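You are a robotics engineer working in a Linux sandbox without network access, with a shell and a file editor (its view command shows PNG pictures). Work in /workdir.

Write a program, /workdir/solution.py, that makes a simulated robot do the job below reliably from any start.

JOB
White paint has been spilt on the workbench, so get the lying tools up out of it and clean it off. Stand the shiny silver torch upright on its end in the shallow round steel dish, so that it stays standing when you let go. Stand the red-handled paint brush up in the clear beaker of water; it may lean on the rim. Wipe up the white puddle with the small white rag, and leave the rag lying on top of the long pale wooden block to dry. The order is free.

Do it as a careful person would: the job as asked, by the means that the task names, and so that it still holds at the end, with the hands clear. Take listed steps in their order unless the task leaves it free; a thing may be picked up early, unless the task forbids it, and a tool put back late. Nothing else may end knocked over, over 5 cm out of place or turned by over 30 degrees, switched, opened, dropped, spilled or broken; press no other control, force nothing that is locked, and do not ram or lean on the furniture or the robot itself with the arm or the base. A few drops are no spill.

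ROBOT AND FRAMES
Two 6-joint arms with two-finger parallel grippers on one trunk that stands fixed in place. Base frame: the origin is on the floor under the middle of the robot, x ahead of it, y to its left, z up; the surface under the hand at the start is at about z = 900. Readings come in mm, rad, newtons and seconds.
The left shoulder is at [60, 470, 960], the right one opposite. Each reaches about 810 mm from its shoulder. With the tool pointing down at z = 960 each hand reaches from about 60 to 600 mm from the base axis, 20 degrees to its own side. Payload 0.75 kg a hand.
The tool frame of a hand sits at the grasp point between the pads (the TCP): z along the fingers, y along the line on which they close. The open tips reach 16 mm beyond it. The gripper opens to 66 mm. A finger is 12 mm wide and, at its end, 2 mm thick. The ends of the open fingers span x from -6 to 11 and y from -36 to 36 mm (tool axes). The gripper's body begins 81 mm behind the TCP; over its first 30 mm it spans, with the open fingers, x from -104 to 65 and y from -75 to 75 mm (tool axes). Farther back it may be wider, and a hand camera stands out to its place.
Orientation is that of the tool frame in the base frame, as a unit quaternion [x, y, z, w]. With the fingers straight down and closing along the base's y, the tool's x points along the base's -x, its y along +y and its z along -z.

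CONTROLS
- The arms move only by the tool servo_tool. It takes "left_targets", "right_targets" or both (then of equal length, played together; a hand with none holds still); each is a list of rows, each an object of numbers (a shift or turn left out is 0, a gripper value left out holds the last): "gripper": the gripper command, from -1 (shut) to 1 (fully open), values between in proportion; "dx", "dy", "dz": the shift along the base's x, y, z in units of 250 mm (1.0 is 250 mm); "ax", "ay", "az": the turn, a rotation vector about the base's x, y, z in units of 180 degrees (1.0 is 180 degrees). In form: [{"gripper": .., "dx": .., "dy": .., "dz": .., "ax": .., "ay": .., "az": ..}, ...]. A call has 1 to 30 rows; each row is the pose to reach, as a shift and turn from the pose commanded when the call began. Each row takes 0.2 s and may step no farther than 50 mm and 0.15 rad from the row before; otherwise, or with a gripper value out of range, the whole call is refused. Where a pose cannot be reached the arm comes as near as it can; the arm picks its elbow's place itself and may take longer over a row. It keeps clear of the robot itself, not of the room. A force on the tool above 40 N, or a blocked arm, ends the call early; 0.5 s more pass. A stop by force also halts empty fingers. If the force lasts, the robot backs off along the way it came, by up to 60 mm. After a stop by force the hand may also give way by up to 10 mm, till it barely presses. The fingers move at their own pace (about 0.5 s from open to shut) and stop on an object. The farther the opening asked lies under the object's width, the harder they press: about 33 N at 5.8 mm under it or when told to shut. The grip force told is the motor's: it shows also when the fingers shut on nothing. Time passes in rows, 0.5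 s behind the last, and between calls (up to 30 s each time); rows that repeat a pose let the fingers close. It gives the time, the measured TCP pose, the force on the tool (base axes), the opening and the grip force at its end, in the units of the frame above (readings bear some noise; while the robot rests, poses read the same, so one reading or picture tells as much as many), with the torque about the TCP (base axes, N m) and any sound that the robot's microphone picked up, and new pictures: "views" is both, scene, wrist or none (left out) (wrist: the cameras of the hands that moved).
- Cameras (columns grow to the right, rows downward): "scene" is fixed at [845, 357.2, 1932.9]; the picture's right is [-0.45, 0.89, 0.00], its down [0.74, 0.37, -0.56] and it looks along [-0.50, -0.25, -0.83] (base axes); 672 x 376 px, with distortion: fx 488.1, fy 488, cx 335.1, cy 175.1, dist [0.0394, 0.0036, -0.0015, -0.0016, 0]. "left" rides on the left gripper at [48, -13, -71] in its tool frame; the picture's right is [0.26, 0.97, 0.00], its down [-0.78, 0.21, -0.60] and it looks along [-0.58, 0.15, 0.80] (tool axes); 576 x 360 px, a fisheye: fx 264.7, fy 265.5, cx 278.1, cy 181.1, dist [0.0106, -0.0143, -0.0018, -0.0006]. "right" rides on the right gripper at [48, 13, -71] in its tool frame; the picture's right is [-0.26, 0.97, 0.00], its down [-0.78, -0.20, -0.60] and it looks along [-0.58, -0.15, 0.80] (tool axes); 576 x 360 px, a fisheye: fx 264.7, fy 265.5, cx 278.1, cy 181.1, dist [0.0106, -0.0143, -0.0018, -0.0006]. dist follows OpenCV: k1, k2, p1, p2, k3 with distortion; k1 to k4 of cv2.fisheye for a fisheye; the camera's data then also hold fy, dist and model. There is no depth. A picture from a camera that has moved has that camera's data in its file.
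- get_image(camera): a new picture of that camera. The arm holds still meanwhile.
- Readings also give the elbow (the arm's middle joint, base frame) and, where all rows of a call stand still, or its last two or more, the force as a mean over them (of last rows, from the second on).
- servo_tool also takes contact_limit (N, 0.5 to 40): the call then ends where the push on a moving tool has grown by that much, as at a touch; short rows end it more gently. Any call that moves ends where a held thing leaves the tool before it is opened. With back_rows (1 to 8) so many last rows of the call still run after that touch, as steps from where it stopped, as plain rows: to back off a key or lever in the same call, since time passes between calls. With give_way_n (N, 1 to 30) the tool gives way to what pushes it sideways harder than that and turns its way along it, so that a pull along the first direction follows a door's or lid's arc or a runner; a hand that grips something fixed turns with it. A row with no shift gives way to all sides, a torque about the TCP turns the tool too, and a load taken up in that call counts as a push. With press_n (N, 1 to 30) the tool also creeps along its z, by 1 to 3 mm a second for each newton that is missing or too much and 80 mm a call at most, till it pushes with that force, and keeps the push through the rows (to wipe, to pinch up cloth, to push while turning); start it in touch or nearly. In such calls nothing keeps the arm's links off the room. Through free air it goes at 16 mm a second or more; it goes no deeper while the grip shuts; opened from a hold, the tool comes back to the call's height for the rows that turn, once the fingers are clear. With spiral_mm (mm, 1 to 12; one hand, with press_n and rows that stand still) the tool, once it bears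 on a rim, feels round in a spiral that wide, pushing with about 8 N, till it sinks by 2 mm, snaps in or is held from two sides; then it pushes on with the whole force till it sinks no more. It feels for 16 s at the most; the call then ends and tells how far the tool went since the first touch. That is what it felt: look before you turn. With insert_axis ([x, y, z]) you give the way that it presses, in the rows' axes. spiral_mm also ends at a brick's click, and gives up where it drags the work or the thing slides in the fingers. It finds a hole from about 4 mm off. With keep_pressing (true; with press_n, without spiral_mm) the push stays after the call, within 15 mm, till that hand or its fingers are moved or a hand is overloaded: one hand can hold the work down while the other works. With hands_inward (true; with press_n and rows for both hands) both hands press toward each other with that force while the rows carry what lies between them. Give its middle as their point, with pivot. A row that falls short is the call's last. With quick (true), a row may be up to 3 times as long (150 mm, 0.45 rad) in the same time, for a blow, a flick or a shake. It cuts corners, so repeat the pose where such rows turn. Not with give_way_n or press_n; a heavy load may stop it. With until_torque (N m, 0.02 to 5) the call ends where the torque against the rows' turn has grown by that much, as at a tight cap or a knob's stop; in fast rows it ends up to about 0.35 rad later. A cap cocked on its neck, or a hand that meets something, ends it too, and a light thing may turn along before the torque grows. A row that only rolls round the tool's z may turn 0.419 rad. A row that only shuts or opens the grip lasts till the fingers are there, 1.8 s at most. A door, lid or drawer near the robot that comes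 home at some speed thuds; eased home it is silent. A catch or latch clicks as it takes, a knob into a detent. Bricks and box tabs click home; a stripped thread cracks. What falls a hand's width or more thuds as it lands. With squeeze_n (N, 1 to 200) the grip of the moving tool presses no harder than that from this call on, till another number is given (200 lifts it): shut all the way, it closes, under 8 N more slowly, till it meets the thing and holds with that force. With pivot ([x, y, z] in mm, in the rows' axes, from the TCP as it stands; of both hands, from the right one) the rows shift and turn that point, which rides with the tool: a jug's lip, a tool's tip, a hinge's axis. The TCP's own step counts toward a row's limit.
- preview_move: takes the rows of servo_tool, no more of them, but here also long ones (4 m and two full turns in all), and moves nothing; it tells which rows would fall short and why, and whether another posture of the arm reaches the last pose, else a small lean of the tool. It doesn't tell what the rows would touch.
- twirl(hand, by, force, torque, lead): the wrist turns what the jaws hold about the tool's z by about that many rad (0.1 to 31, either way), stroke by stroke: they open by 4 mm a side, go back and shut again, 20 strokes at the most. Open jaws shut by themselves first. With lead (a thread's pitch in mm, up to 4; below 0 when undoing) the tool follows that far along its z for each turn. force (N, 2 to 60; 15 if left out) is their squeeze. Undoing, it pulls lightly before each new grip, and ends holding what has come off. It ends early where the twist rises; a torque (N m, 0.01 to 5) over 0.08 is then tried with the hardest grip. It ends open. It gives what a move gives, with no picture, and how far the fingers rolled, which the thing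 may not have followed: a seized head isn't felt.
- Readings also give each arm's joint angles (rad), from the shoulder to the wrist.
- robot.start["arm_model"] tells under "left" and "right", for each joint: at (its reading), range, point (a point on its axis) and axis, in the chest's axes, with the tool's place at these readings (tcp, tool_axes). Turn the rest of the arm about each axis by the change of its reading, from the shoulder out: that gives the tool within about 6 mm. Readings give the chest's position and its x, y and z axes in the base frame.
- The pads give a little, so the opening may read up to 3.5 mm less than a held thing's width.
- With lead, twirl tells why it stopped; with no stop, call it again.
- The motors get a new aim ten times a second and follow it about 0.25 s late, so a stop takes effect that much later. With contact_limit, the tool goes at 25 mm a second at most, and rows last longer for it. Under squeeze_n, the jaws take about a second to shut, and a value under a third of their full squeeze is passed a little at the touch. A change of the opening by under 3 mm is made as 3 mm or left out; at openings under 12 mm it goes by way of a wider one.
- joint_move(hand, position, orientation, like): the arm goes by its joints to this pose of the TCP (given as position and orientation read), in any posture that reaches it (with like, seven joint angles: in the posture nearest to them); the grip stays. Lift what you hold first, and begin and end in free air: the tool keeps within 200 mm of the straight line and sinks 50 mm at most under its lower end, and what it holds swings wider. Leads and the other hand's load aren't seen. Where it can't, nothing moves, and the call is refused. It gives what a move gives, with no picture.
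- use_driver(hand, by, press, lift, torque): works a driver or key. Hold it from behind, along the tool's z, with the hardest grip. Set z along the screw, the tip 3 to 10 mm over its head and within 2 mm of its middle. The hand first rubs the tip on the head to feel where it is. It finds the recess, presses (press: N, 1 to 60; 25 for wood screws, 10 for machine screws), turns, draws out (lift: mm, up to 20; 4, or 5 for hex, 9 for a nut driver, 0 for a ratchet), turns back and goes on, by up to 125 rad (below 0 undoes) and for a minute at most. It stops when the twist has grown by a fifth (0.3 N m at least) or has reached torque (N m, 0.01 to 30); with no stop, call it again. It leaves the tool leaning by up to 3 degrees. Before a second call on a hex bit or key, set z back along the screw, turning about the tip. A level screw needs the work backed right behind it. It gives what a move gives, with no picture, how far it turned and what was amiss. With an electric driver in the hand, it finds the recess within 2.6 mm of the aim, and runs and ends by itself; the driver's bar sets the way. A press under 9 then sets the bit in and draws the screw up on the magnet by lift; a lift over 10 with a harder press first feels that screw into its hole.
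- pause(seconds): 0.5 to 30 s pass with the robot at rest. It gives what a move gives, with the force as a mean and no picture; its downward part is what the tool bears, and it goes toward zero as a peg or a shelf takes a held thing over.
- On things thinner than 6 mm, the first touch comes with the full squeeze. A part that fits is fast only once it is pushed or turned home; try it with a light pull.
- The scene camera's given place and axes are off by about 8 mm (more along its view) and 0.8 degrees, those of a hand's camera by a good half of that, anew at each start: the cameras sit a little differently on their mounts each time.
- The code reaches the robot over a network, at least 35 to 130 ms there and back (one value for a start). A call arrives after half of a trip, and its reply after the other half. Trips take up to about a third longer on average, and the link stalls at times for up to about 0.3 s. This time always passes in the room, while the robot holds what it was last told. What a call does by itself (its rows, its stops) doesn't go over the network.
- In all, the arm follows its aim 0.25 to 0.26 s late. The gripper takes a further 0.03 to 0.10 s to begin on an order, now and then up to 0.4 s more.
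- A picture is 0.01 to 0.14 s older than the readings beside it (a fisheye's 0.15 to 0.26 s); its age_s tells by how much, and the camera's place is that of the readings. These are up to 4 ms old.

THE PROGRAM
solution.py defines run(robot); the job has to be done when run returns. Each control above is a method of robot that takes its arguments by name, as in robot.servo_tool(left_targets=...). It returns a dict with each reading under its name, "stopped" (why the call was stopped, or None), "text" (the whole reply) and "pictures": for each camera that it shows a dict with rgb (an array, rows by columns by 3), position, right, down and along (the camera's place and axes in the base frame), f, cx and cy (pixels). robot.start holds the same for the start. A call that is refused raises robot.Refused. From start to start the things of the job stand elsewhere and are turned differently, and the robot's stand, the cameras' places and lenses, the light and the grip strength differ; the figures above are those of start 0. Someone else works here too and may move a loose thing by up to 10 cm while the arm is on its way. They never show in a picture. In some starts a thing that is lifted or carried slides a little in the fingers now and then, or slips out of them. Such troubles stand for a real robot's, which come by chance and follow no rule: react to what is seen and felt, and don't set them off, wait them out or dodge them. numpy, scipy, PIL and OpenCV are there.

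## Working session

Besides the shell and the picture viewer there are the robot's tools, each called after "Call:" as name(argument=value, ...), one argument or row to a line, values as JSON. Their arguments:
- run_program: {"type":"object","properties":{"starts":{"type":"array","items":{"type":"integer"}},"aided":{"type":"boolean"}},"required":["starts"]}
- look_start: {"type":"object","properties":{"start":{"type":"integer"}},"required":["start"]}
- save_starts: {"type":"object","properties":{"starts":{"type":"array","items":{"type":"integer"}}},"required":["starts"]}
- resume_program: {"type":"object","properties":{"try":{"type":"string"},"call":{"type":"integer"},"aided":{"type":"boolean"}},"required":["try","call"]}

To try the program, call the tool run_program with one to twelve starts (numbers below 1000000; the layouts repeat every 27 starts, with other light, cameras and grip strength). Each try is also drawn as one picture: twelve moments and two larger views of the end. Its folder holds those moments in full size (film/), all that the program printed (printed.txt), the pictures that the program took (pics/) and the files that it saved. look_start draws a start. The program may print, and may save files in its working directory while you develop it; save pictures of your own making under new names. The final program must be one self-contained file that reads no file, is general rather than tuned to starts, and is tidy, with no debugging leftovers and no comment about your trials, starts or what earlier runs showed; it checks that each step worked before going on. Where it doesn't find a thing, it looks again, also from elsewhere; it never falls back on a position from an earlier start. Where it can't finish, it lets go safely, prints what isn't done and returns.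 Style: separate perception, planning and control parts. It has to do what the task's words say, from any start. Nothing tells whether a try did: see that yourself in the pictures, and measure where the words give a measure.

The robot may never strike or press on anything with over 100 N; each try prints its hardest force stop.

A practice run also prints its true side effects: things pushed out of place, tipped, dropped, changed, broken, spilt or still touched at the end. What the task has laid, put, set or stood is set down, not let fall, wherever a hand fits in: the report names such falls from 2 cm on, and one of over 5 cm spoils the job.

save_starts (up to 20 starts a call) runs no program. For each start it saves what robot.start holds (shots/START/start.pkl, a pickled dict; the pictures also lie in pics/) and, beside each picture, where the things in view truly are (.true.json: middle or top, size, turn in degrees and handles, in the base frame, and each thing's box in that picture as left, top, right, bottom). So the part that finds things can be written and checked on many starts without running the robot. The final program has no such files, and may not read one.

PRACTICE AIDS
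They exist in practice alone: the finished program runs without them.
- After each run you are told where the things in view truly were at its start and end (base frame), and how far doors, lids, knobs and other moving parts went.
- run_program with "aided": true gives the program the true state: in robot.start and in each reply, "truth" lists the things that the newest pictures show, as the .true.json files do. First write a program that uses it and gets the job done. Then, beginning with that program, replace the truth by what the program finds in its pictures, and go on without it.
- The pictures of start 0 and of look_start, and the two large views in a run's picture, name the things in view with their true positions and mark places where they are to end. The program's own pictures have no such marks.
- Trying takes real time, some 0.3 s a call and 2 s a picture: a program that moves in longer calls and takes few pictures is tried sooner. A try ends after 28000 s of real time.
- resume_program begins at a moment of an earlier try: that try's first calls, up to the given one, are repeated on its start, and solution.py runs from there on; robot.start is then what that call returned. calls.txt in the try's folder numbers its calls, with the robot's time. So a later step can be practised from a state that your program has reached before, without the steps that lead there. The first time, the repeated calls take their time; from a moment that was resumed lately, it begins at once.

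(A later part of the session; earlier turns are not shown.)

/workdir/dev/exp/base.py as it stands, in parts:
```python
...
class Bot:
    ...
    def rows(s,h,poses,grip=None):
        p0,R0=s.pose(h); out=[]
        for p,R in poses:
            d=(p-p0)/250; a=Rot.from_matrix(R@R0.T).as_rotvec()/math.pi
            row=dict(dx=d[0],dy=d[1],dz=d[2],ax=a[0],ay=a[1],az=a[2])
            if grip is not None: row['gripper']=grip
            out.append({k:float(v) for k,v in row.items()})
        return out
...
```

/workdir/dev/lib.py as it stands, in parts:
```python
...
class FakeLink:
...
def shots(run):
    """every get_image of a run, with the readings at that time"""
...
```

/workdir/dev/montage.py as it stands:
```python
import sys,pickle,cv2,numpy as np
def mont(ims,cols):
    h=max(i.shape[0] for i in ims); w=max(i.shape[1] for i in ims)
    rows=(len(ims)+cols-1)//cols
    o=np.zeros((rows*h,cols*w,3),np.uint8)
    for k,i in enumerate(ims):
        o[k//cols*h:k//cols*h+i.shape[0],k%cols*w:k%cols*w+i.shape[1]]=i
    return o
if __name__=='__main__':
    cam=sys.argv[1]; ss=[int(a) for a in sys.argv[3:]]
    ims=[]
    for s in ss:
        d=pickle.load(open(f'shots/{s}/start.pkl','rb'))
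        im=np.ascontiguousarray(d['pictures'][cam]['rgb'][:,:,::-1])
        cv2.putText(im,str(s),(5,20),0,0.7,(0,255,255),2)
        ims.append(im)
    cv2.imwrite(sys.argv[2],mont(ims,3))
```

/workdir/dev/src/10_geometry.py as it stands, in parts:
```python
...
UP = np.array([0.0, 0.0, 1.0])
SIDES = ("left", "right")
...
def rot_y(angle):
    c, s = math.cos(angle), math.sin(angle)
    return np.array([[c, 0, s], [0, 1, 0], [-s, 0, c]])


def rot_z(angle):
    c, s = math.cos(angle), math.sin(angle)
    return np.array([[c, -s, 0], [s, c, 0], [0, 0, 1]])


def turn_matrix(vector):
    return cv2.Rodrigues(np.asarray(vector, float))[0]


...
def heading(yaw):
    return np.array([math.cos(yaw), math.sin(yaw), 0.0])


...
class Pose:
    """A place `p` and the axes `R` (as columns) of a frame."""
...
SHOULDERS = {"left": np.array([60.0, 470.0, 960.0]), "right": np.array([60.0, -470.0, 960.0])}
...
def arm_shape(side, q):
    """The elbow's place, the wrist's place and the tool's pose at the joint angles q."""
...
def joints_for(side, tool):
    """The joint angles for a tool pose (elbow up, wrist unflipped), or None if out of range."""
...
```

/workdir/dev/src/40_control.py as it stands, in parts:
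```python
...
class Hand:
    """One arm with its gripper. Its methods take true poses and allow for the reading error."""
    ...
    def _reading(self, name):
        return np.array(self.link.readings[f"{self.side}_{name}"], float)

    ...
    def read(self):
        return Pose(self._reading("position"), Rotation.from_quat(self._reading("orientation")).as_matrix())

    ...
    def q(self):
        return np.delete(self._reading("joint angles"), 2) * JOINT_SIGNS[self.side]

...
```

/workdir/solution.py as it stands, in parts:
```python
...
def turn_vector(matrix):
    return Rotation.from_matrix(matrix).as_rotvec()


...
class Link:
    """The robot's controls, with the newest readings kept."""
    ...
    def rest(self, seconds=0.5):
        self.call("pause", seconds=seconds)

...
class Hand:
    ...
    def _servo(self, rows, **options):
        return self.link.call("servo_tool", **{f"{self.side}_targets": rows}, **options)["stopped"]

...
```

```bash
cd /workdir && cat runs/016_start3/notes.txt | sed 's/  */ /g' | cut -c1-200
```

```text
22 t24 watch F[-7 -8 -8] g66/0 E[ 0.7 -0.3 -4.5][-3.6 -1.6 -2.1] n142
25 t29 look torch err[-9.9 -6.3 7.4][ 3.9 -2. 0.9] F[-11 14 -4] g66/0 E[-3.9 -9.1 7.4][ 1.9 -2.7 1. ] n84
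28 t31 look torch err[ 0.9 -0.5 -5.7][ 0.4 -1.3 0.9] F[-12 18 -7] g66/0 E[-5.2 -9.8 3.7][ 2.6 -3.5 1.5] n70
31 t35 above err[ 0.6 0.3 -0.5][ 0.3 -0. -0.2] F[ 12 -17 1] g66/0 E[-5.2 -9.8 3.7][ 2.6 -3.5 1.5] n70
33 t36 above torch err[0.6 2.7 1.3][-0.8 0.2 -0.6] F[ 9 -12 -1] g66/0 E[-5.6 -7.9 5.2][ 1.6 -3.2 0.9] n70
34 t38 down err[ 0.2 0.7 15. ][-1.5 -1. 0.1] F[ 5 -6 5] g66/0 E[-5.6 -7.9 5.2][ 1.6 -3.2 0.9] n70
37 t41 at torch True err[-1.9 1.8 9. ][-1. 3.6 0.8] F[-4 6 -3] g66/0 E[-6.2 -8.8 10.6][0.3 0.3 1.4] n20
40 t44 shut torch err[1.3 4.9 2.4][-2.4 2. -0.6] F[-8 10 0] g27/33 E[-2. -5.7 3. ][-1.3 -1.6 0.1] n19
43 t47 lifted torch F[ -1 2 -11] g27/33 E[-5.2 -7.6 4. ][ 2.4 -3.8 0.5] n110 held[384.2 141.5 974.9] tilt-7 | true[387.0, 143.0, 977.0] yaw63.0 tilt3
49 t57 short of dish F[13 -5 0] g27/33 E[-12.3 -11.3 -0.5][ 1.5 1.6 -2.1] n17 held[ 534.9 194.5 1074.7] tilt85 | true[535.0, 200.0, 1074.0] yaw-96.0 tilt93
51 t58 obs short torch
53 t60 obs short torch
57 t64 hover dish err[ 7.7 2.8 -0.6][ 0.5 0.4 -0.9] F[-20 8 -2] g27/33 E[-4.9 -7.9 -0.2][ 2.1 2.1 -2.8] n17 held[ 626.5 96.9 1054.9] tilt89 | true[619.0, 99.0, 1052.0] yaw-48.0 tilt96
59 t65 obs hover torch
60 t68 near err[-0.6 -1.1 8.8][-0.1 -0.8 -0.4] F[ 5 -1 4] g27/33 E[-4.9 -7.9 -0.2][ 2.1 2.1 -2.8] n138
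63 t72 obs seat True err[ 0.6 -0.9 3.1][-0.4 0.7 0. ] F[0 0 0] g27/33 E[-4.9 -7.9 -0.2][ 2.1 2.1 -2.8] n138 held[619.4 93. 999.1] tilt89 | true[611.0, 95.0, 997.0] yaw-55.0 tilt96
67 t76 away err[ -8.3 1.5 -13.3][-4.1 -0.1 5.5] F[17 -7 -4] g66/0 E[-15.7 -3.2 -6.3][-2.2 0.8 2.6] n12 held[ 581.2 156.3 1007.7] tilt86 | true[613.0, 91.0, 996.0] yaw-55.0 tilt93
70 t83 check torch
72 t84 check torch
75 t88 watch F[10 -5 12] g66/0 E[-2.4 1.5 4.7][ 1.8 -1.3 2.3] n144
75 t88 check torch
80 t98 watch F[-4 -7 -4] g66/0 E[ 1.5 -1. -5.1][-4.1 -2.6 -1.8] n162
83 t102 look rag err[-1.6 1.4 -1.7][ 0.4 1.4 -1.5] F[ 3 -1 7] g66/0 E[-5.1 -0.8 1.6][ 2.2 -0.4 0.5] n143
87 t106 above err[ 0.6 -0.4 -1.5][-0. -0.1 -0.2] F[-4 1 -1] g66/0 E[-5.1 -0.8 1.6][ 2.2 -0.4 0.5] n143
89 t108 above rag err[ 0.2 -1.3 -1.4][-0.1 -0. -0.5] F[-2 0 1] g66/0 E[-5.8 -1.6 1.3][ 2.1 -0.3 0.2] n160
90 t109 down err[ 2.8 -1.1 11.4][-0.4 -1.1 -0. ] F[ 6 -2 6] g66/0 E[-5.8 -1.6 1.3][ 2.1 -0.3 0.2] n160
93 t113 at rag True err[-1.5 -1.4 3.7][ 1.2 2. -0.1] F[-13 4 -3] g66/0 E[-5.5 -3.6 1.1][3.3 1. 0.1] n34
96 t116 shut rag err[-0.4 2. 3.5][ 0.1 2.4 -0.7] F[-5 2 0] g11/1 E[-4.9 -1.1 1.3][ 2. 1.2 -0.7] n41
99 t119 lifted rag F[-1 0 -8] g11/1 E[-6.1 -1.2 1.8][ 2.2 -0.6 0.4] n147 held[543.9 243.5 959.2] tilt2 | true[547.0, 241.0, 958.0] yawNone tiltNone
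106 t131 touch True err[-0.5 0.5 3.3][ 0.1 -0.1 -0.3] F[-2 5 -2] g10/0 E[-6.1 -1.2 1.8][ 2.2 -0.6 0.4] n163
108 t138 stroke err[ 1.1 -0.2 -0.4][ 0.2 0. -0.1] F[ 7 -18 2] g10/0 E[-6.1 -1.2 1.8][ 2.2 -0.6 0.4] n163
109 t140 stroke err[ 6.1 10.1 3.6][ 0.1 -0.4 0.8] F[-12 18 -2] g11/1 E[-6.1 -1.2 1.8][ 2.2 -0.6 0.4] n163
111 t148 stroke err[1.7 0.2 0. ][ 0.4 -0. 0.1] F[-7 23 -2] g11/2 E[-6.1 -1.2 1.8][ 2.2 -0.6 0.4] n163
112 t150 stroke err[ 5.9 -4.9 -0.4][-0.3 -0.8 0.1] F[ 11 -23 5] g11/1 E[-6.1 -1.2 1.8][ 2.2 -0.6 0.4] n163
114 t158 stroke err[ 0.4 -1.3 -0.2][-0.1 0. 0. ] F[ 1 -18 7] g10/0 E[-6.1 -1.2 1.8][ 2.2 -0.6 0.4] n163
115 t160 stroke err[ 6.9 13.3 -0.4][ 0.6 -0. 1. ] F[-12 16 0] g11/1 E[-6.1 -1.2 1.8][ 2.2 -0.6 0.4] n163
117 t168 stroke err[ 1.7 0.2 -0.2][-0. -0.1 -0. ] F[-6 22 1] g11/1 E[-6.1 -1.2 1.8][ 2.2 -0.6 0.4] n163
121 t176 wiped
123 t178 over block
125 t179 over block err[ 3.6 -12.9 36.9][ 2.2 -3.7 -0.6] F[ 8 -5 0] g11/0 E[-3. -9.4 10.5][ 1.8 -2.5 0.4] n117
131 t187 on block True err[ 0.1 -0.9 5.3][ 0.2 -0.2 -0.4] F[-7 5 -3] g10/0 E[-3. -9.4 10.5][ 1.8 -2.5 0.4] n117
135 t191 away rag F[ -1 0 -10] g65/0 E[-1.6 -8.5 9.9][ 2. -2.1 0.1] n178
138 t196 watch F[-1 0 -8] g65/0 E[-0.6 4.1 7.2][ 3.5 -0.6 1.4] n110
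138 t196 check rag
142 t201 check rag
145 t205 watch F[ 8 -8 10] g65/0 E[0.1 3.2 1.7][ 1.4 -1.6 2. ] n102
148 t210 look brush err[-1.5 -7.9 8.7][-1.8 0.6 1.5] F[2 1 6] g66/0 E[ 4.7 -6.8 -2.1][-4.6 -2.1 -0.1] n125
150 t212 above err[-1.1 -0.9 -1.8][-0. -0.1 -0.2] F[-1 2 3] g66/0 E[ 4.7 -6.8 -2.1][-4.6 -2.1 -0.1] n125
152 t213 above brush err[-1.9 -1.1 -2.1][-0.1 0.3 0.3] F[-3 -1 4] g66/0 E[ 3.8 -6.8 -2.3][-4.7 -1.7 0.4] n82
153 t215 down err[1.2 0. 2.3][ 0.1 0.1 -0. ] F[1 2 7] g66/0 E[ 3.8 -6.8 -2.3][-4.7 -1.7 0.4] n82
156 t218 at brush True err[-0.7 -0.8 -4.1][-0.2 0.1 -0. ] F[-4 -4 -2] g66/0 E[ 3.8 -6.8 -2.3][-4.7 -1.7 0.4] n10
159 t221 shut brush err[-2.3 -0. -4.6][ 2.1 1.5 -0.5] F[-1 -1 0] g28/33 E[ 2.6 -6.2 -2.7][-2.5 -0.4 0. ] n20
162 t224 lifted brush F[ 1 0 -10] g28/33 E[ 3.1 -5.6 -0. ][-5.3 -1.4 -0.1] n141 held[ 407.8 -328.3 973.8] tilt-1 | true[406.0, -330.0, 968.0] yaw-59.0 tilt0
167 t232 short of beaker F[-11 -5 -7] g28/33 E[ 3.1 -5.6 -0. ][-5.3 -1.4 -0.1] n2 held[ 428.8 -176. 1187.2] tilt77 | true[418.0, -150.0, 1171.0] yaw-130.0 tilt79
169 t234 obs short brush
171 t235 obs short brush
178 t242 hover beaker err[-0.1 0.6 -3.5][0. 0.5 0. ] F[ 7 5 -2] g28/33 E[ 3.1 -5.6 -0. ][-5.3 -1.4 -0.1] n3 held[ 485.7 -58.7 1157.3] tilt78 | true[473.0, -31.0, 1141.0] yaw-134.0 tilt80
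180 t243 obs hover brush
181 t247 near err[-6.8 -9.7 30. ][ 0.9 -3.6 0.1] F[4 0 6] g28/33 E[ 3.1 -5.6 -0. ][-5.3 -1.4 -0.1] n106
184 t251 obs seat False err[ 2.2 -1.8 -0.3][ 0.2 0.2 -0.8] F[ 1 -3 6] g27/33 E[ 3.1 -5.6 -0. ][-5.3 -1.4 -0.1] n111 held[ 488.2 -61. 1015.4] tilt79 | true[468.0, -44.0, 1009.0] yaw-112.0 tilt69
188 t256 away err[-13. 21.6 -28.5][1.6 2.2 3.5] F[12 9 -2] g66/0 E[-13.1 11.1 -13.8][-2.8 -0.4 3.2] n89 held[ 442.2 -95.3 1020.5] tilt79 | true[479.0, -49.0, 1002.0] yaw-114.0 tilt61
191 t263 check brush
193 t264 check brush
196 t268 watch F[-5 -6 -7] g66/0 E[ 1.7 -2.1 -4.4][-3.8 -1.4 -2.7] n166
196 t268 check brush
```

View /workdir/runs/016_start3/film.png

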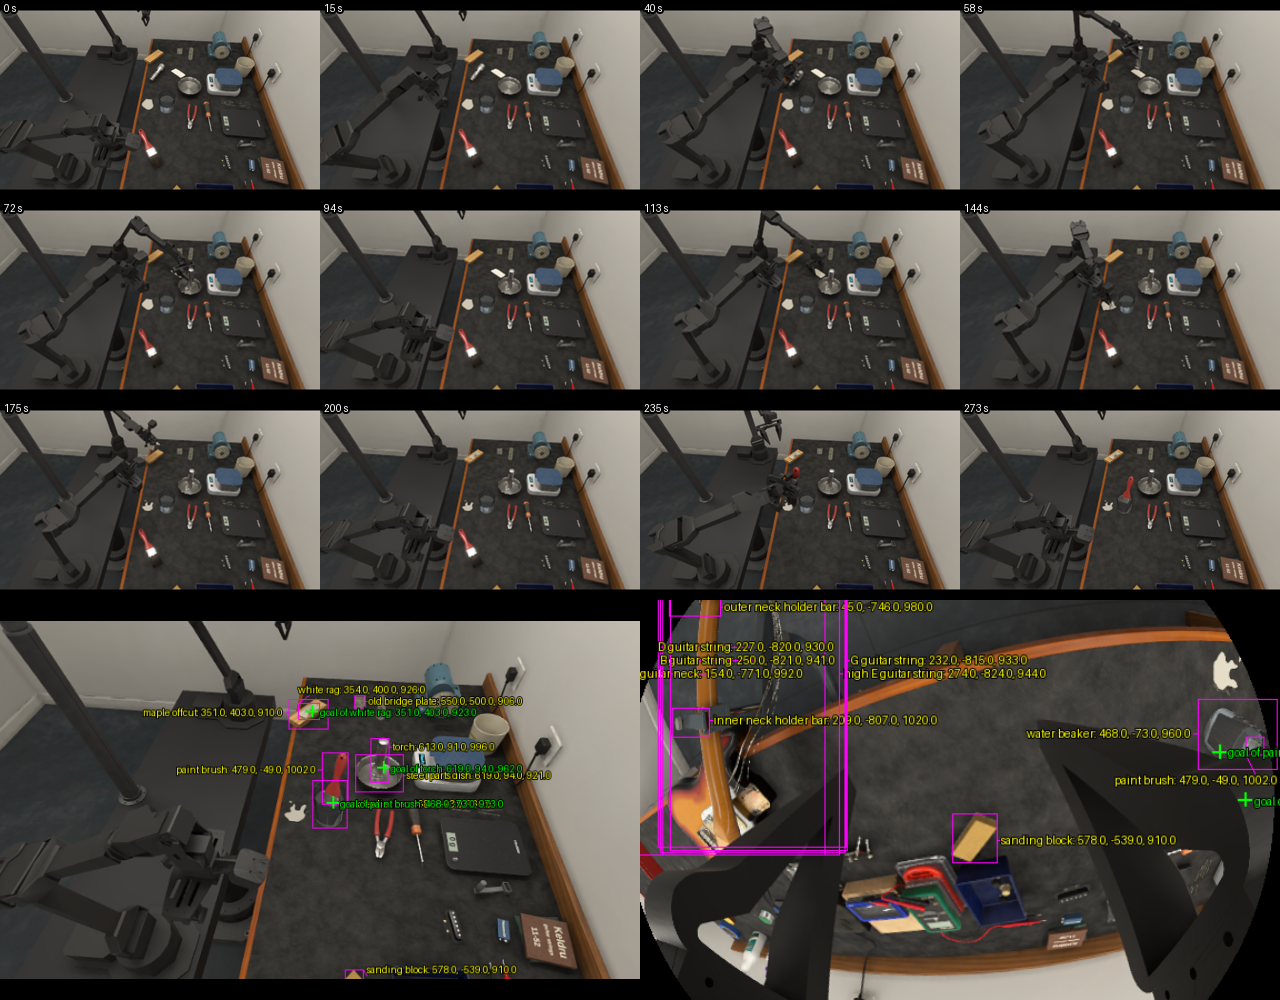

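```bash
cd /workdir && cat > dev/t3.py <<'E'
exec(open('/workdir/dev/lib.py').read())
np.set_printoptions(precision=1,suppress=True,linewidth=220)
# friction lag per joint
for run in sys.argv[1:]:
  log=pickle.load(open(run+'/log.pkl','rb'))
  for side in SIDES:
    st=dict(log[0][2]); H=Hand(FakeLink(st),side); c=H.read; rows=[]
    for n,k,r,ex in log[1:]:
        qprev=H.q; st.update({a:b for a,b in r.items()})
        T=k.get(side+'_targets')
        if not T or 'dx' not in T[0]: continue
        def app(row): return Pose(c.p+250*np.array([row['dx'],row['dy'],row['dz']]),turn_matrix(math.pi*np.array([row['ax'],row['ay'],row['az']]))@c.R)
        if r['stopped']: c=H.read; continue
        q1=joints_for(side,app(T[-1])); q0=joints_for(side,app(T[max(0,len(T)-4)]) if len(T)>3 else c); c=app(T[-1])
        if q1 is None or q0 is None: continue
        rows.append((H.q-q1,q1-q0,H.q-qprev,H.q))
    A=np.array(rows)
    for j in range(6):
        up=(A[:,1,j]>0.01)&(A[:,2,j]>0.04); dn=(A[:,1,j]<-0.01)&(A[:,2,j]<-0.04)
        print(side,j,'up',np.sort(A[up,0,j]*1e3).round().astype(int),'down',np.sort(A[dn,0,j]*1e3).round().astype(int))
E
python dev/t3.py runs/016_start3
```

```text
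left 0 up [-23 -22 -22 -17 -17 -14  -7  -7  -7  -7  -7  -6  -5  -3  -2   2] down [-8 -7 -2  0  2  4  7  8  9 11 11 13 14]
left 1 up [-18 -18 -16 -14 -14 -14 -12  -5   3   5   7  15] down [ 2  4  7 13 17 24 30 34 36 36 41 49]
left 2 up [-83 -44 -41 -30 -30 -28 -26 -25 -24 -24 -21 -21 -20 -18 -18 -13 -11  -8] down [-76 -66 -25 -22 -18 -11  -8  -7  -4  -2  -2  -1   0   0   1   2   2   5   8  11]
left 3 up [-18 -17 -11 -10 -10  -8  -5  -1   0   4  10  21] down [-31 -28 -24 -24 -12  -5  -2   3  14  20  20  32  33]
left 4 up [-17  -7   4   5   7  10  14  20  20  24  31  31  32  33  33  58  63] down [-34   7   9  10  18  18  23  25  26  27  29  29  46  46  61  63  69  74]
left 5 up [-46 -38 -32 -26 -25 -13  -3  -3   3   5   6  13  13  15  18  21] down [-30 -14   8  14  14  15  18  20  22  23  26  30  32]
right 0 up [-12  -4  -4  -2  -1   0   1] down [ 0  1  2  5  8  9 10 14]
right 1 up [-7 -4 -1  1 14 14] down [16 21 29 32 36 37]
right 2 up [-33 -26 -24 -22 -20 -16 -10  -8] down [-21 -19  -5   5   6   6   8]
right 3 up [-57 -53 -41 -38   2] down [-48 -27  -8   6  20]
right 4 up [-15  -6  -2  -1   4   7  11  15] down [-3  3  4  6 10 15 30 30 30 36]
right 5 up [-6 -2 30 36 53] down [-1 14 31 35 63]
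```

```bash
cd /workdir && cat > dev/t4.py <<'E'
exec(open('/workdir/dev/lib.py').read())
np.set_printoptions(precision=1,suppress=True,linewidth=220)
def jac(side,q):
    elbow,wrist,tool=arm_shape(side,q); w=rot_z(q[0]); f=w@rot_y(q[1]+q[2]); g=f@rot_z(q[3])
    ax=[UP,w[:,1],w[:,1],f[:,2],g[:,1],tool.R[:,2]]; pt=[SHOULDERS[side]]*2+[elbow]+[wrist]*3
    return np.array([np.r_[np.cross(a,tool.p-p),a] for a,p in zip(ax,pt)]).T,tool,elbow,wrist
def design(side,q):
    J,tool,elbow,wrist=jac(side,q)
    HE=np.zeros((6,6)); HE[:3,:3]=tool.R; HE[3:,3:]=tool.R
    # gravity torque (arbitrary units): masses at elbow, wrist, hand
    S=SHOULDERS[side]; out=heading(q[0]); hand=wrist+tool.R[:,2]*90
    t1=(0.9*(elbow-S)+0.6*(wrist-S)+0.7*(hand-S))@out/1000; t2=(0.6*(wrist-elbow)+0.7*(hand-elbow))@out/1000
    tw=np.cross(hand-wrist,-UP*0.7)/1000
    G=np.stack([J[:,1]*t1,J[:,2]*t2,J[:,3]*(tw@J[3:,3]),J[:,4]*(tw@J[3:,4])],1)
    return np.hstack([J,HE,np.eye(6),G])
SIG=np.r_[[0.02,0.02,0.03,0.05,0.05,0.05],[3]*3,[0.01]*3,[3]*3,[0.005]*3,[0.01,0.02,0.1,0.1]]
NOISE=np.r_[[1.5]*3,[0.006]*3]
def fit(D,Y):
    A=np.vstack([d/NOISE[:,None] for d in D])*SIG; y=np.concatenate([v/NOISE for v in Y])
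    return SIG*np.linalg.solve(A.T@A+np.eye(len(SIG)),A.T@y)
if __name__=='__main__':
  for run in sys.argv[1:]:
    S=shots(run)
    for side in SIDES:
        R=[s for s in S if s.cam==side and (s.ex.get('inliers') or 0)>=60]
        D=[design(side,s.hand.q) for s in R]; Y=[s.ex['correction'] for s in R]
        x=fit(D,Y); print(side,'joints',np.degrees(x[:6]),'he',x[6:9],np.degrees(x[9:12]),'fr',x[12:15],np.degrees(x[15:18]),'g',x[18:]/SIG[18:])
        for i,s in enumerate(R):
            r=Y[i]-D[i]@x; p=Y[i]-D[i]@fit(D[:i],Y[:i]) if i else Y[i]
            print('  %-14s'%s.notes[:14],s.hand.q,'res',r[:3],np.degrees(r[3:]),'pred',p[:3],np.degrees(p[3:]))
E
python dev/t4.py runs/016_start3 | sed 's/  */ /g'
```

```text
left joints [-1.2 0.6 -0.3 3. -0.2 -2.2] he [ 3.1 2.9 -5.7] [-0.3 -0.1 -0.1] fr [-2.9 -3.7 1.3] [ 0.2 -0.3 0.3] g [-0.3 -0. 0.3 0.3]
 look torch [-0.9 0.3 1.4 0.3 1.6 -2. ] res [ 0.1 -0.1 0.8] [-0.1 0.4 0.1] pred [-3.9 -9.1 7.4] [ 1.9 -2.7 1. ]
 look torch [-0.9 0.5 1.1 0.2 1.6 -2. ] res [ 0.1 -1.4 -2.6] [ 0.6 -0.5 0.3] pred [ 0.5 -1.4 -3.1] [ 0.9 -1. 0.3]
 above torch [-0.9 0.5 1.3 0.2 1.5 -1.9] res [-0.7 0.3 -1. ] [-0.4 -0.3 0.1] pred [-1. 1.5 0.3] [-0.7 -0.3 -0.1]
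 lifted torch [-0.9 0.5 1.2 0.2 1.6 -1.9] res [-0.5 0.9 -2.3] [ 0.3 -0.8 -0.5] pred [-0.1 1.2 -1.1] [ 0.3 -0.7 -0.6]
 watch check to [-0.6 -0.4 1.6 -0. 1.4 0.1] res [-0.9 -1.7 1. ] [ 0.1 -0. 0.1] pred [0.6 2.4 1.1] [ 1.1 -0.4 0.5]
 look rag [-0.3 0.2 1.6 -0.4 0.8 0.6] res [0.8 0.1 2. ] [-0. 0.1 0.1] pred [1.1 6.3 2.7] [-0.1 -0.2 0.7]
 above rag [-0.3 0.3 1.6 -0.4 0.7 0.6] res [1. 0.5 1.6] [0. 0.2 0.1] pred [0.8 1.8 1.7] [0.1 0.2 0.2]
 lifted rag [-0.3 0.3 1.5 -0.3 0.8 0.6] res [0.1 0.2 1.9] [-0. 0. 0.1] pred [-0.3 0.8 1.7] [ 0. -0. 0.]
 over block [-0.7 -0.2 2. 0.6 1.4 -1.7] res [-0.8 -0.7 1.5] [-0.2 0.4 0. ] pred [-1.6 -1.5 0.7] [-0.2 0.7 0.2]
 away rag [-0.6 -0.2 2.1 0.6 1.2 -1.7] res [-0. -0.2 1.2] [-0.1 0.4 0.1] pred [ 0.1 -0.5 0.5] [-0.1 0.6 0.2]
 watch check ra [-0.1 -0.2 1.7 -0.1 1.7 0. ] res [ 0.9 -0.3 1.8] [-0.1 0.2 -0.2] pred [ 1.3 -0.1 1.2] [-0. 0.2 -0.3]
 watch [-0.9 -0.4 1.7 -0.1 1.2 0. ] res [-0.1 0.6 -1. ] [-0. -0.1 -0. ] pred [ 0.3 2.6 -3.2] [ 0.1 -0.2 -0. ]
 [-0.9 -0.4 1.7 -0.1 1.2 0. ] res [ 0. -0.2 -0.7] [ 0.1 -0. 0. ] pred [ 0.2 0.5 -2. ] [ 0.2 -0.1 0.1]
 obs short brus [-0.9 -0.4 1.7 -0.1 1.2 0. ] res [-0.1 0.5 -1.1] [-0. -0.1 0. ] pred [-0.1 1. -1.9] [ 0. -0.1 0. ]
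 obs hover brus [-0.9 -0.4 1.7 -0.1 1.2 0. ] res [ 0.2 0.2 -0.5] [ 0.1 -0. -0. ] pred [ 0.1 0.4 -0.9] [ 0.1 -0. -0. ]
 obs seat False [-0.9 -0.4 1.7 -0.1 1.2 0. ] res [-0.3 -0.2 -1.3] [ 0. -0.1 0.1] pred [-0.4 -0.1 -1.6] [ 0. -0.2 0.1]
 check brush [-0.9 -0.4 1.7 -0.1 1.2 0. ] res [-0.4 0.6 -0.9] [-0. -0.1 -0. ] pred [-0.5 0.7 -1. ] [-0. -0.1 -0. ]
right joints [ 1.2 0.3 -0. -4.7 1.3 1.9] he [-2.2 2.8 0.2] [ 0. -0.1 0.1] fr [-1.6 3. -1. ] [-0.2 -0.2 -0.1] g [ 0.3 0. -0.1 -0.1]
 watch [ 0.8 -0.1 1.3 -0. 1.3 0. ] res [-0.3 -0.2 0.1] [ 0. -0. 0.] pred [ 0.7 -0.3 -4.5] [-3.6 -1.6 -2.1]
 [ 0.8 -0.1 1.3 0. 1.3 0. ] res [-0. -0.1 0.1] [ 0. -0. 0.1] pred [-0. 0.6 0.1] [-0.1 -0. -0.1]
 obs short torc [ 0.8 -0.1 1.3 0. 1.3 0. ] res [ 0. 0.2 -0. ] [ 0. -0. 0.] pred [ 0. 0.5 -0.1] [-0.1 -0. -0.1]
 obs hover torc [ 0.8 -0.1 1.3 0. 1.3 0. ] res [-0.1 0.5 -0.1] [-0. -0. 0.] pred [-0.2 0.7 -0.2] [-0.1 -0. -0.1]
 obs seat True [ 0.8 -0.1 1.3 0. 1.3 0. ] res [-0.3 0.3 -0.1] [ 0. -0. 0.] pred [-0.3 0.3 -0.1] [-0. -0. -0.]
 check torch [ 0.8 -0. 1.3 0. 1.3 0. ] res [-0.3 -0. -0. ] [ 0. -0.1 -0. ] pred [-0.2 -0. 0. ] [-0. -0. -0.1]
 watch [ 0.9 0.1 1.3 0.1 1.6 -0. ] res [ 0.3 -0.2 -0.2] [-0.1 0. -0. ] pred [ 0.5 0. -0.4] [-0.2 0.1 -0.2]
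 [ 0.9 0.1 1.2 0.1 1.6 -0. ] res [ 0.2 -0. -0.3] [-0.1 0. 0. ] pred [ 0.3 0.2 -0.3] [-0.1 0.1 -0.1]
 wiped [ 0.9 0.1 1.2 0.1 1.6 -0. ] res [ 0.4 0.3 -0. ] [-0.1 0. 0. ] pred [0.4 0.4 0.1] [-0.1 0.1 -0. ]
 look brush [ 0.7 0. 1.7 -0.1 1.4 1.6] res [ 0.3 -0.4 -0.6] [ 0.2 -0.1 0.1] pred [ 1.2 -2.2 -0.5] [-0.1 -0.5 -0.1]
 above brush [ 0.6 0.1 1.8 -0.1 1.2 1.6] res [ 0.5 -0.7 -0.3] [ 0.1 -0.2 -0.1] pred [ 0.6 -0.5 -0. ] [-0.1 -0.1 -0.2]
 lifted brush [ 0.6 0.1 1.8 -0.1 1.3 1.6] res [-0.4 0.8 1.8] [-0.5 0.3 -0.3] pred [-0.8 1.2 2.2] [-0.6 0.3 -0.4]
 away [0.6 0.1 1.8 1.6 0.6 1.4] res [-0.1 0.2 -0.3] [ 0.1 -0.1 -0.1] pred [-0.2 1.3 0.7] [ 0.3 -0.4 -0.1]
 watch check br [ 0.7 -0.2 1.3 0. 1.6 0. ] res [-0.5 0.1 -0.3] [-0. -0.1 0.1] pred [-0.6 0.1 -0.4] [-0. -0.1 0.1]
```

```bash
cd /workdir
cat > dev/t5.py <<'E'
exec(open('/workdir/dev/t4.py').read().split("if __name__")[0])
rows=[]
for run in sorted(glob.glob('runs/*')):
  try: log=pickle.load(open(run+'/log.pkl','rb'))
  except: continue
  for side in SIDES:
    st=dict(log[0][2]); H=Hand(FakeLink(st),side); c=H.read; ok=True
    for e in log[1:]:
        n,k,r=e[:3]; qprev=H.q; st.update(r)
        if n=='joint_move' and k['hand']==side: c=Pose(k['position'],Rotation.from_quat(k['orientation']).as_matrix()); ok=True; continue
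        T=k.get(side+'_targets')
        if not T or 'dx' not in T[0]: continue
        def app(row): return Pose(c.p+250*np.array([row['dx'],row['dy'],row['dz']]),turn_matrix(math.pi*np.array([row['ax'],row['ay'],row['az']]))@c.R)
        if r['stopped'] or 'press_n' in k: ok=False
        q1=joints_for(side,app(T[-1])); q0=joints_for(side,app(T[max(0,len(T)-3)]) if len(T)>2 else c); c=app(T[-1])
        if q1 is None or q0 is None or H.read.p[2]<935: continue
        J=jac(side,H.q)[0]; tau=J[:3].T@H._reading('wrist_force')/1000+J[3:].T@H._reading('torque')
        rows.append((H.q-q1,q1-q0,H.q-qprev,H.q,tau,np.full(6,ok),np.full(6,int(run.split('start')[1]))))
A=np.array(rows); print(A.shape); np.set_printoptions(precision=2)
for j in range(6):
    ok=A[:,5,j]>0; up=(A[:,1,j]>0.008)&(A[:,2,j]>0.05); dn=(A[:,1,j]<-0.008)&(A[:,2,j]<-0.05)
    P=lambda v:np.percentile(v,[10,50,90])
    k=np.polyfit(A[ok,4,j],A[ok,0,j],1)
    print(j,'lag up',P(A[up&ok,0,j]*1e3).round(),'dn',P(A[dn&ok,0,j]*1e3).round(),'tau up',P(A[up,4,j]),'dn',P(A[dn,4,j]),'lag/tau',k*1e3,'rms',np.std(A[ok,0,j]-np.polyval(k,A[ok,4,j]))*1e3)
for s in np.unique(A[:,6,0]):
    m=A[:,6,0]==s; print(int(s),m.sum(),[ (np.round(np.median(A[m&(A[:,1,j]>0.008)&(A[:,2,j]>0.05),4,j]),2).item(),np.round(np.median(A[m&(A[:,1,j]<-0.008)&(A[:,2,j]<-0.05),4,j]),2).item()) for j in range(3)])
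E
python dev/t5.py 2>&1 | grep -v Warn
```

```text
Traceback (most recent call last):
  File "/workdir/dev/t5.py", line 15, in <module>
    q1=joints_for(side,app(T[-1])); q0=joints_for(side,app(T[max(0,len(T)-3)]) if len(T)>2 else c); c=app(T[-1])
                       ~~~^^^^^^^
  File "/workdir/dev/t5.py", line 13, in app
    def app(row): return Pose(c.p+250*np.array([row['dx'],row['dy'],row['dz']]),turn_matrix(math.pi*np.array([row['ax'],row['ay'],row['az']]))@c.R)
                                                                                                              ~~~^^^^^^
KeyError: 'ax'
```

```bash
cd /workdir && sed -i "s/row\['\(..\)'\]/row.get('\1',0)/g" dev/t5.py && python dev/t5.py 2>&1 | grep -v -e Warn -e "out=out" -e "ret = "
```

```text
(455, 7, 6)
0 lag up [-4.  2.  8.] dn [-1.  8. 13.] tau up [-0.97 -0.25  0.24] dn [-0.18  0.3   0.81] lag/tau [3.16 4.99] rms 5.915541104723958
1 lag up [-44. -16.  -1.] dn [ 3. 22. 38.] tau up [-2.69  2.32  4.1 ] dn [-1.15 -0.43  3.68] lag/tau [-2.18 -3.44] rms 22.512072360572436
2 lag up [-16.   4.  18.] dn [ 6. 35. 85.] tau up [-6.02 -4.83 -2.16] dn [2.72 6.49 7.79] lag/tau [ 3.6  15.27] rms 28.196493693759546
3 lag up [-86. -10.   9.] dn [-32.  -9.  41.] tau up [-0.54  0.03  0.57] dn [-0.51 -0.12  0.29] lag/tau [ -3.39 -13.29] rms 20.290763705942517
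4 lag up [-46.  -9.   3.] dn [-7.  7. 18.] tau up [-2.59  0.65  6.48] dn [-3.56 -0.09  4.62] lag/tau [-2.37 -1.95] rms 16.770024863088466
5 lag up [-18.   6.  20.] dn [ 3.  9. 24.] tau up [-0.06 -0.01  0.05] dn [-0.08 -0.01  0.05] lag/tau [-2.28 10.27] rms 19.910409171828793
0 50 [(-0.19, -0.05), (2.59, 1.26), (-2.33, 5.53)]
2 79 [(-0.72, 0.79), (2.3, -0.87), (-5.89, 7.0)]
3 111 [(-0.03, 0.23), (0.59, 1.52), (-3.26, 3.53)]
29 84 [(-0.58, 0.29), (2.45, -0.68), (-5.56, 6.79)]
56 131 [(-0.61, 0.4), (3.16, -0.49), (-5.72, 7.0)]
```

```bash
cd /workdir && cat > dev/exp/f1.py <<'E'
def run(robot):
    L=Link(robot); H=Hand(L,'left'); c=H.read
    np.set_printoptions(precision=1,suppress=True,linewidth=200)
    def goq(q,n=10):
        nonlocal c
        q0=joints_for('left',c); n=max(n,int(np.abs(q-q0).max()/0.05)); T=[arm_shape('left',q0+(q-q0)*i/n)[2] for i in range(1,n+1)]
        rows=[(*(t.p-c.p)/250,*turn_vector(t.R@c.R.T)/math.pi) for t in T]
        r=H._servo([dict(zip(("dx","dy","dz","ax","ay","az"),map(float,row))) for row in rows]); c=T[-1]
        if r: print(r[:80]); c=H.read
        return (H.q-q)*1e3
    for base in (np.array([-0.3,-0.2,1.6,0,1.3,0]),np.array([-0.6,0.2,1.15,0.8,0.8,1.0])):
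        goq(base); print('base',base)
        s=np.array([1,0.5,0.5,1,1,1])
        for sg,n in ((1,10),(-1,10),(1,3),(-1,3)):
            print(sg,n,goq(base+sg*0.12*s*(1,1,-1,1,1,1),n)); 
        L.rest(3); print('rest',(H.q-(base-0.12*s*(1,1,-1,1,1,1)))*1e3)
        for k in range(1,7): print(' creep',k,goq(base+(-0.12*s+0.012*k)*(1,1,-1,1,1,1),1))
E
cat dev/src/*.py dev/exp/f1.py > solution.py
```

```text
(no output)
```

Call:
run_program(
  starts=[3,5],
  aided=true,
)

```text
start 3: the program crashed; ended at 30 s after 16 calls; force stops 0; side effects: none; picture: runs/017_start3/film.png
truly, at the start (base frame, mm): torch middle [392.0, 215.0, 922.0], turned 65.0 degrees; steel parts dish middle [619.0, 94.0, 921.0], turned -95.0 degrees; paint brush middle [406.0, -328.0, 908.0], turned -57.0 degrees; water beaker middle [481.0, -70.0, 960.0], turned -96.0 degrees; white rag middle [545.0, 241.0, 903.0], its own corners [[492.0, 257.0, 903.0], [564.0, 193.0, 903.0], [597.0, 223.0, 903.0], [525.0, 287.0, 903.0]], 100% lying open; maple offcut middle [351.0, 403.0, 910.0], turned 54.0 degrees; old bridge plate middle [550.0, 500.0, 906.0], turned -90.0 degrees; guitar neck middle [154.0, -771.0, 992.0], turned -21.0 degrees; inner neck holder bar middle [209.0, -807.0, 1020.0], turned to -0.0 degrees (shut 0.0, open 110.0); sanding block middle [578.0, -539.0, 910.0], turned -42.0 degrees; high E guitar string middle [274.0, -824.0, 944.0]; B guitar string middle [250.0, -821.0, 941.0]; G guitar string middle [232.0, -815.0, 933.0]; outer neck holder bar middle [45.0, -746.0, 980.0], turned to 0.6 degrees (shut 0.0, open 110.0); D guitar string middle [227.0, -820.0, 930.0]; dull control plate middle [640.0, 480.0, 901.0], turned -95.0 degrees
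truly, at the end (base frame, mm): torch middle [392.0, 215.0, 922.0], turned 65.0 degrees; steel parts dish middle [619.0, 94.0, 921.0], turned -95.0 degrees; paint brush middle [406.0, -328.0, 908.0], turned -57.0 degrees; water beaker middle [481.0, -70.0, 960.0], turned -96.0 degrees; white rag middle [545.0, 241.0, 903.0], its own corners [[492.0, 257.0, 903.0], [564.0, 193.0, 903.0], [597.0, 223.0, 903.0], [525.0, 287.0, 903.0]], 100% lying open; maple offcut middle [351.0, 403.0, 910.0], turned 54.0 degrees; guitar neck middle [154.0, -771.0, 992.0], turned -21.0 degrees; cleaner start key middle [763.0, 105.0, 940.0], slid to -0.0 (shut 0.0, open 2.0); inner neck holder bar middle [209.0, -807.0, 1020.0], turned to -0.0 degrees (shut 0.0, open 110.0); sanding block middle [578.0, -539.0, 910.0], turned -42.0 degrees; cleaner lid middle [856.0, 140.0, 998.0], turned to -0.0 degrees (shut 0.0, open 105.0); high E guitar string middle [274.0, -824.0, 944.0]; B guitar string middle [250.0, -821.0, 941.0]; outer neck holder bar middle [45.0, -746.0, 980.0], turned to 0.6 degrees (shut 0.0, open 110.0); G guitar string middle [232.0, -815.0, 933.0]; pliers middle [622.0, -120.0, 908.0], turned -98.0 degrees
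truly, parts that move: inner neck holder bar turns from 0 (shut) to 110 (open) degrees: -0 at the start, -0 to -0 on the way, -0 at the end; outer neck holder bar turns from 0 (shut) to 110 (open) degrees: 0.6 at the start, 0.6 to 0.6 on the way, 0.6 at the end; cleaner start key slides from 0 (shut) to 2 (open) mm: -0 at the start, -0 to -0 on the way, -0 at the end; buffing wheel turns from 0 (shut) to 360 (open) degrees: 0 at the start, 0 to 0 on the way, 0 at the end; cleaner lid turns from 0 (shut) to 105 (open) degrees: -0 at the start, -0 to -0 on the way, -0 at the end
base [-0.3 -0.2  1.6  0.   1.3  0. ]
1 10 [-3. -5. 13. -3. -6. -3.]
-1 10 [ 3. 19. -2.  7.  5.  5.]
1 3 [  0.  -7.  19.  -8. -10.   2.]
-1 3 [ 1. 21. -4. 10.  3. -2.]
rest [-1. 21. -2.  3.  3. -4.]
 creep 1 [-4.  9. 10. -4. -7. -4.]
 creep 2 [ 3. -3. 19. -9. -7.  7.]
 creep 3 [-3. -8. 20. -0. -6. -2.]
 creep 4 [  0. -10.  25.  -7. -13.   6.]
 creep 5 [-5. -9. 20.  4. -8. -6.]
 creep 6 [ 1. -7. 19. -8. -9.  3.]
base [-0.6  0.2  1.1  0.8  0.8  1. ]
1 10 [  0.   2.   6. -32.   2.  23.]
-1 10 [  4.  42. -13. -26.  11.  31.]
Traceback (most recent call last):
  File "solution.py", line 672, in call
    reply = getattr(self.robot, control)(**arguments)
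Refused: row 1 steps farther than a row can; nothing moved

The above exception was the direct cause of the following exception:

Traceback (most recent call last):
  File "solution.py", line 994, in run
    print(sg,n,goq(base+sg*0.12*s*(1,1,-1,1,1,1),n));
               ~~~^^^^^^^^^^^^^^^^^^^^^^^^^^^^^^^^^
  File "solution.py", line 987, in goq
    r=H._servo([dict(zip(("dx","dy","dz","ax","ay","az"),map(float,row))) for row in rows]); c=T[-1]
  File "solution.py", line 726, in _servo
    return self.link.call("servo_tool", **{f"{self.side}_targets": rows}, **options)["stopped"]
           ~~~~~~~~~~~~~~^^^^^^^^^^^^^^^^^^^^^^^^^^^^^^^^^^^^^^^^^^^^^^^^^^^^^^^^^^^
  File "solution.py", line 674, in call
    raise Setback(f"the robot refused a call: {refusal}") from refusal
<run_path>.Setback: the robot refused a call: row 1 steps farther than a row can; nothing moved

start 5: the program crashed; ended at 31 s after 16 calls; force stops 0; side effects: none; picture: runs/017_start5/film.png
truly, at the start (base frame, mm): torch middle [419.0, 308.0, 922.0], turned -39.0 degrees; steel parts dish middle [624.0, 102.0, 921.0], turned 80.0 degrees; paint brush middle [467.0, -388.0, 908.0], turned 144.0 degrees; water beaker middle [528.0, -65.0, 960.0], turned 173.0 degrees; white rag middle [595.0, 241.0, 903.0], its own corners [[542.0, 257.0, 903.0], [614.0, 193.0, 903.0], [647.0, 223.0, 903.0], [575.0, 287.0, 903.0]], 100% lying open; maple offcut middle [465.0, 504.0, 910.0], turned -88.0 degrees; guitar neck middle [204.0, -771.0, 992.0], turned -21.0 degrees; inner neck holder bar middle [259.0, -807.0, 1020.0], turned to -0.0 degrees (shut 0.0, open 110.0); sixth tuning peg middle [36.0, -662.0, 975.0], turned to 0.0 degrees (shut 0.0, open 360.0); outer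 neck holder bar middle [95.0, -746.0, 980.0], turned to 0.6 degrees (shut 0.0, open 110.0); old bridge plate middle [600.0, 500.0, 906.0], turned -90.0 degrees; fifth tuning peg middle [1.0, -651.0, 966.0], turned to 0.0 degrees (shut 0.0, open 360.0); G guitar string middle [282.0, -815.0, 933.0]; B guitar string middle [300.0, -821.0, 941.0]; high E guitar string middle [324.0, -824.0, 944.0]; D guitar string middle [277.0, -820.0, 930.0]
truly, at the end (base frame, mm): torch middle [419.0, 308.0, 922.0], turned -39.0 degrees; steel parts dish middle [624.0, 102.0, 921.0], turned 80.0 degrees; paint brush middle [467.0, -388.0, 908.0], turned 144.0 degrees; water beaker middle [528.0, -65.0, 960.0], turned 173.0 degrees; white rag middle [595.0, 241.0, 903.0], its own corners [[542.0, 257.0, 903.0], [614.0, 193.0, 903.0], [647.0, 223.0, 903.0], [575.0, 287.0, 903.0]], 100% lying open; maple offcut middle [465.0, 504.0, 910.0], turned -88.0 degrees; guitar neck middle [204.0, -771.0, 992.0], turned -21.0 degrees; inner neck holder bar middle [259.0, -807.0, 1020.0], turned to -0.0 degrees (shut 0.0, open 110.0); sixth tuning peg middle [36.0, -662.0, 975.0], turned to 0.0 degrees (shut 0.0, open 360.0); outer neck holder bar middle [95.0, -746.0, 980.0], turned to 0.6 degrees (shut 0.0, open 110.0); cleaner start key middle [813.0, 105.0, 940.0], slid to -0.0 (shut 0.0, open 2.0); fifth tuning peg middle [1.0, -651.0, 966.0], turned to 0.0 degrees (shut 0.0, open 360.0); G guitar string middle [282.0, -815.0, 933.0]; B guitar string middle [300.0, -821.0, 941.0]; high E guitar string middle [324.0, -824.0, 944.0]; D guitar string middle [277.0, -820.0, 930.0]
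truly, parts that move: inner neck holder bar turns from 0 (shut) to 110 (open) degrees: -0 at the start, -0 to -0 on the way, -0 at the end; sixth tuning peg turns from 0 (shut) to 360 (open) degrees: 0 at the start, 0 to 0 on the way, 0 at the end; outer neck holder bar turns from 0 (shut) to 110 (open) degrees: 0.6 at the start, 0.6 to 0.6 on the way, 0.6 at the end; fifth tuning peg turns from 0 (shut) to 360 (open) degrees: 0 at the start, 0 to 0 on the way, 0 at the end; cleaner start key slides from 0 (shut) to 2 (open) mm: -0 at the start, -0 to -0 on the way, -0 at the end; buffing wheel turns from 0 (shut) to 360 (open) degrees: 0 at the start, 0 to 0 on the way, 0 at the end; cleaner lid turns from 0 (shut) to 105 (open) degrees: -0 at the start, -0 to -0 on the way, -0 at the end
base [-0.3 -0.2  1.6  0.   1.3  0. ]
1 10 [ -5. -10.  17.   0. -10.  -5.]
-1 10 [-1. 17.  3.  8.  3. -6.]
1 3 [ -5. -10.  15.  -8.  -5.   0.]
-1 3 [-4. 21. -4.  8.  5. -4.]
rest [-2. 19. -0.  3.  3. -2.]
 creep 1 [-6.  7. 12.  3. -5. -7.]
 creep 2 [-5. -5. 17.  3. -7. -3.]
 creep 3 [ -3. -12.  20.  -3. -10.  -0.]
 creep 4 [ -3. -11.  18.  -3.  -8.  -1.]
 creep 5 [-5. -9. 20.  1. -8. -6.]
 creep 6 [-3. -9. 19. -4. -9. -1.]
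base [-0.6  0.2  1.1  0.8  0.8  1. ]
1 10 [  0.   0.  10. -26.  -2.  21.]
-1 10 [ 11.  42.  -9. -32.   2.  36.]
Traceback (most recent call last):
  File "solution.py", line 672, in call
    reply = getattr(self.robot, control)(**arguments)
Refused: row 1 steps farther than a row can; nothing moved

The above exception was the direct cause of the following exception:

Traceback (most recent call last):
  File "solution.py", line 994, in run
    print(sg,n,goq(base+sg*0.12*s*(1,1,-1,1,1,1),n));
               ~~~^^^^^^^^^^^^^^^^^^^^^^^^^^^^^^^^^
  File "solution.py", line 987, in goq
    r=H._servo([dict(zip(("dx","dy","dz","ax","ay","az"),map(float,row))) for row in rows]); c=T[-1]
  File "solution.py", line 726, in _servo
    return self.link.call("servo_tool", **{f"{self.side}_targets": rows}, **options)["stopped"]
           ~~~~~~~~~~~~~~^^^^^^^^^^^^^^^^^^^^^^^^^^^^^^^^^^^^^^^^^^^^^^^^^^^^^^^^^^^
  File "solution.py", line 674, in call
    raise Setback(f"the robot refused a call: {refusal}") from refusal
<run_path>.Setback: the robot refused a call: row 1 steps farther than a row can; nothing moved
```

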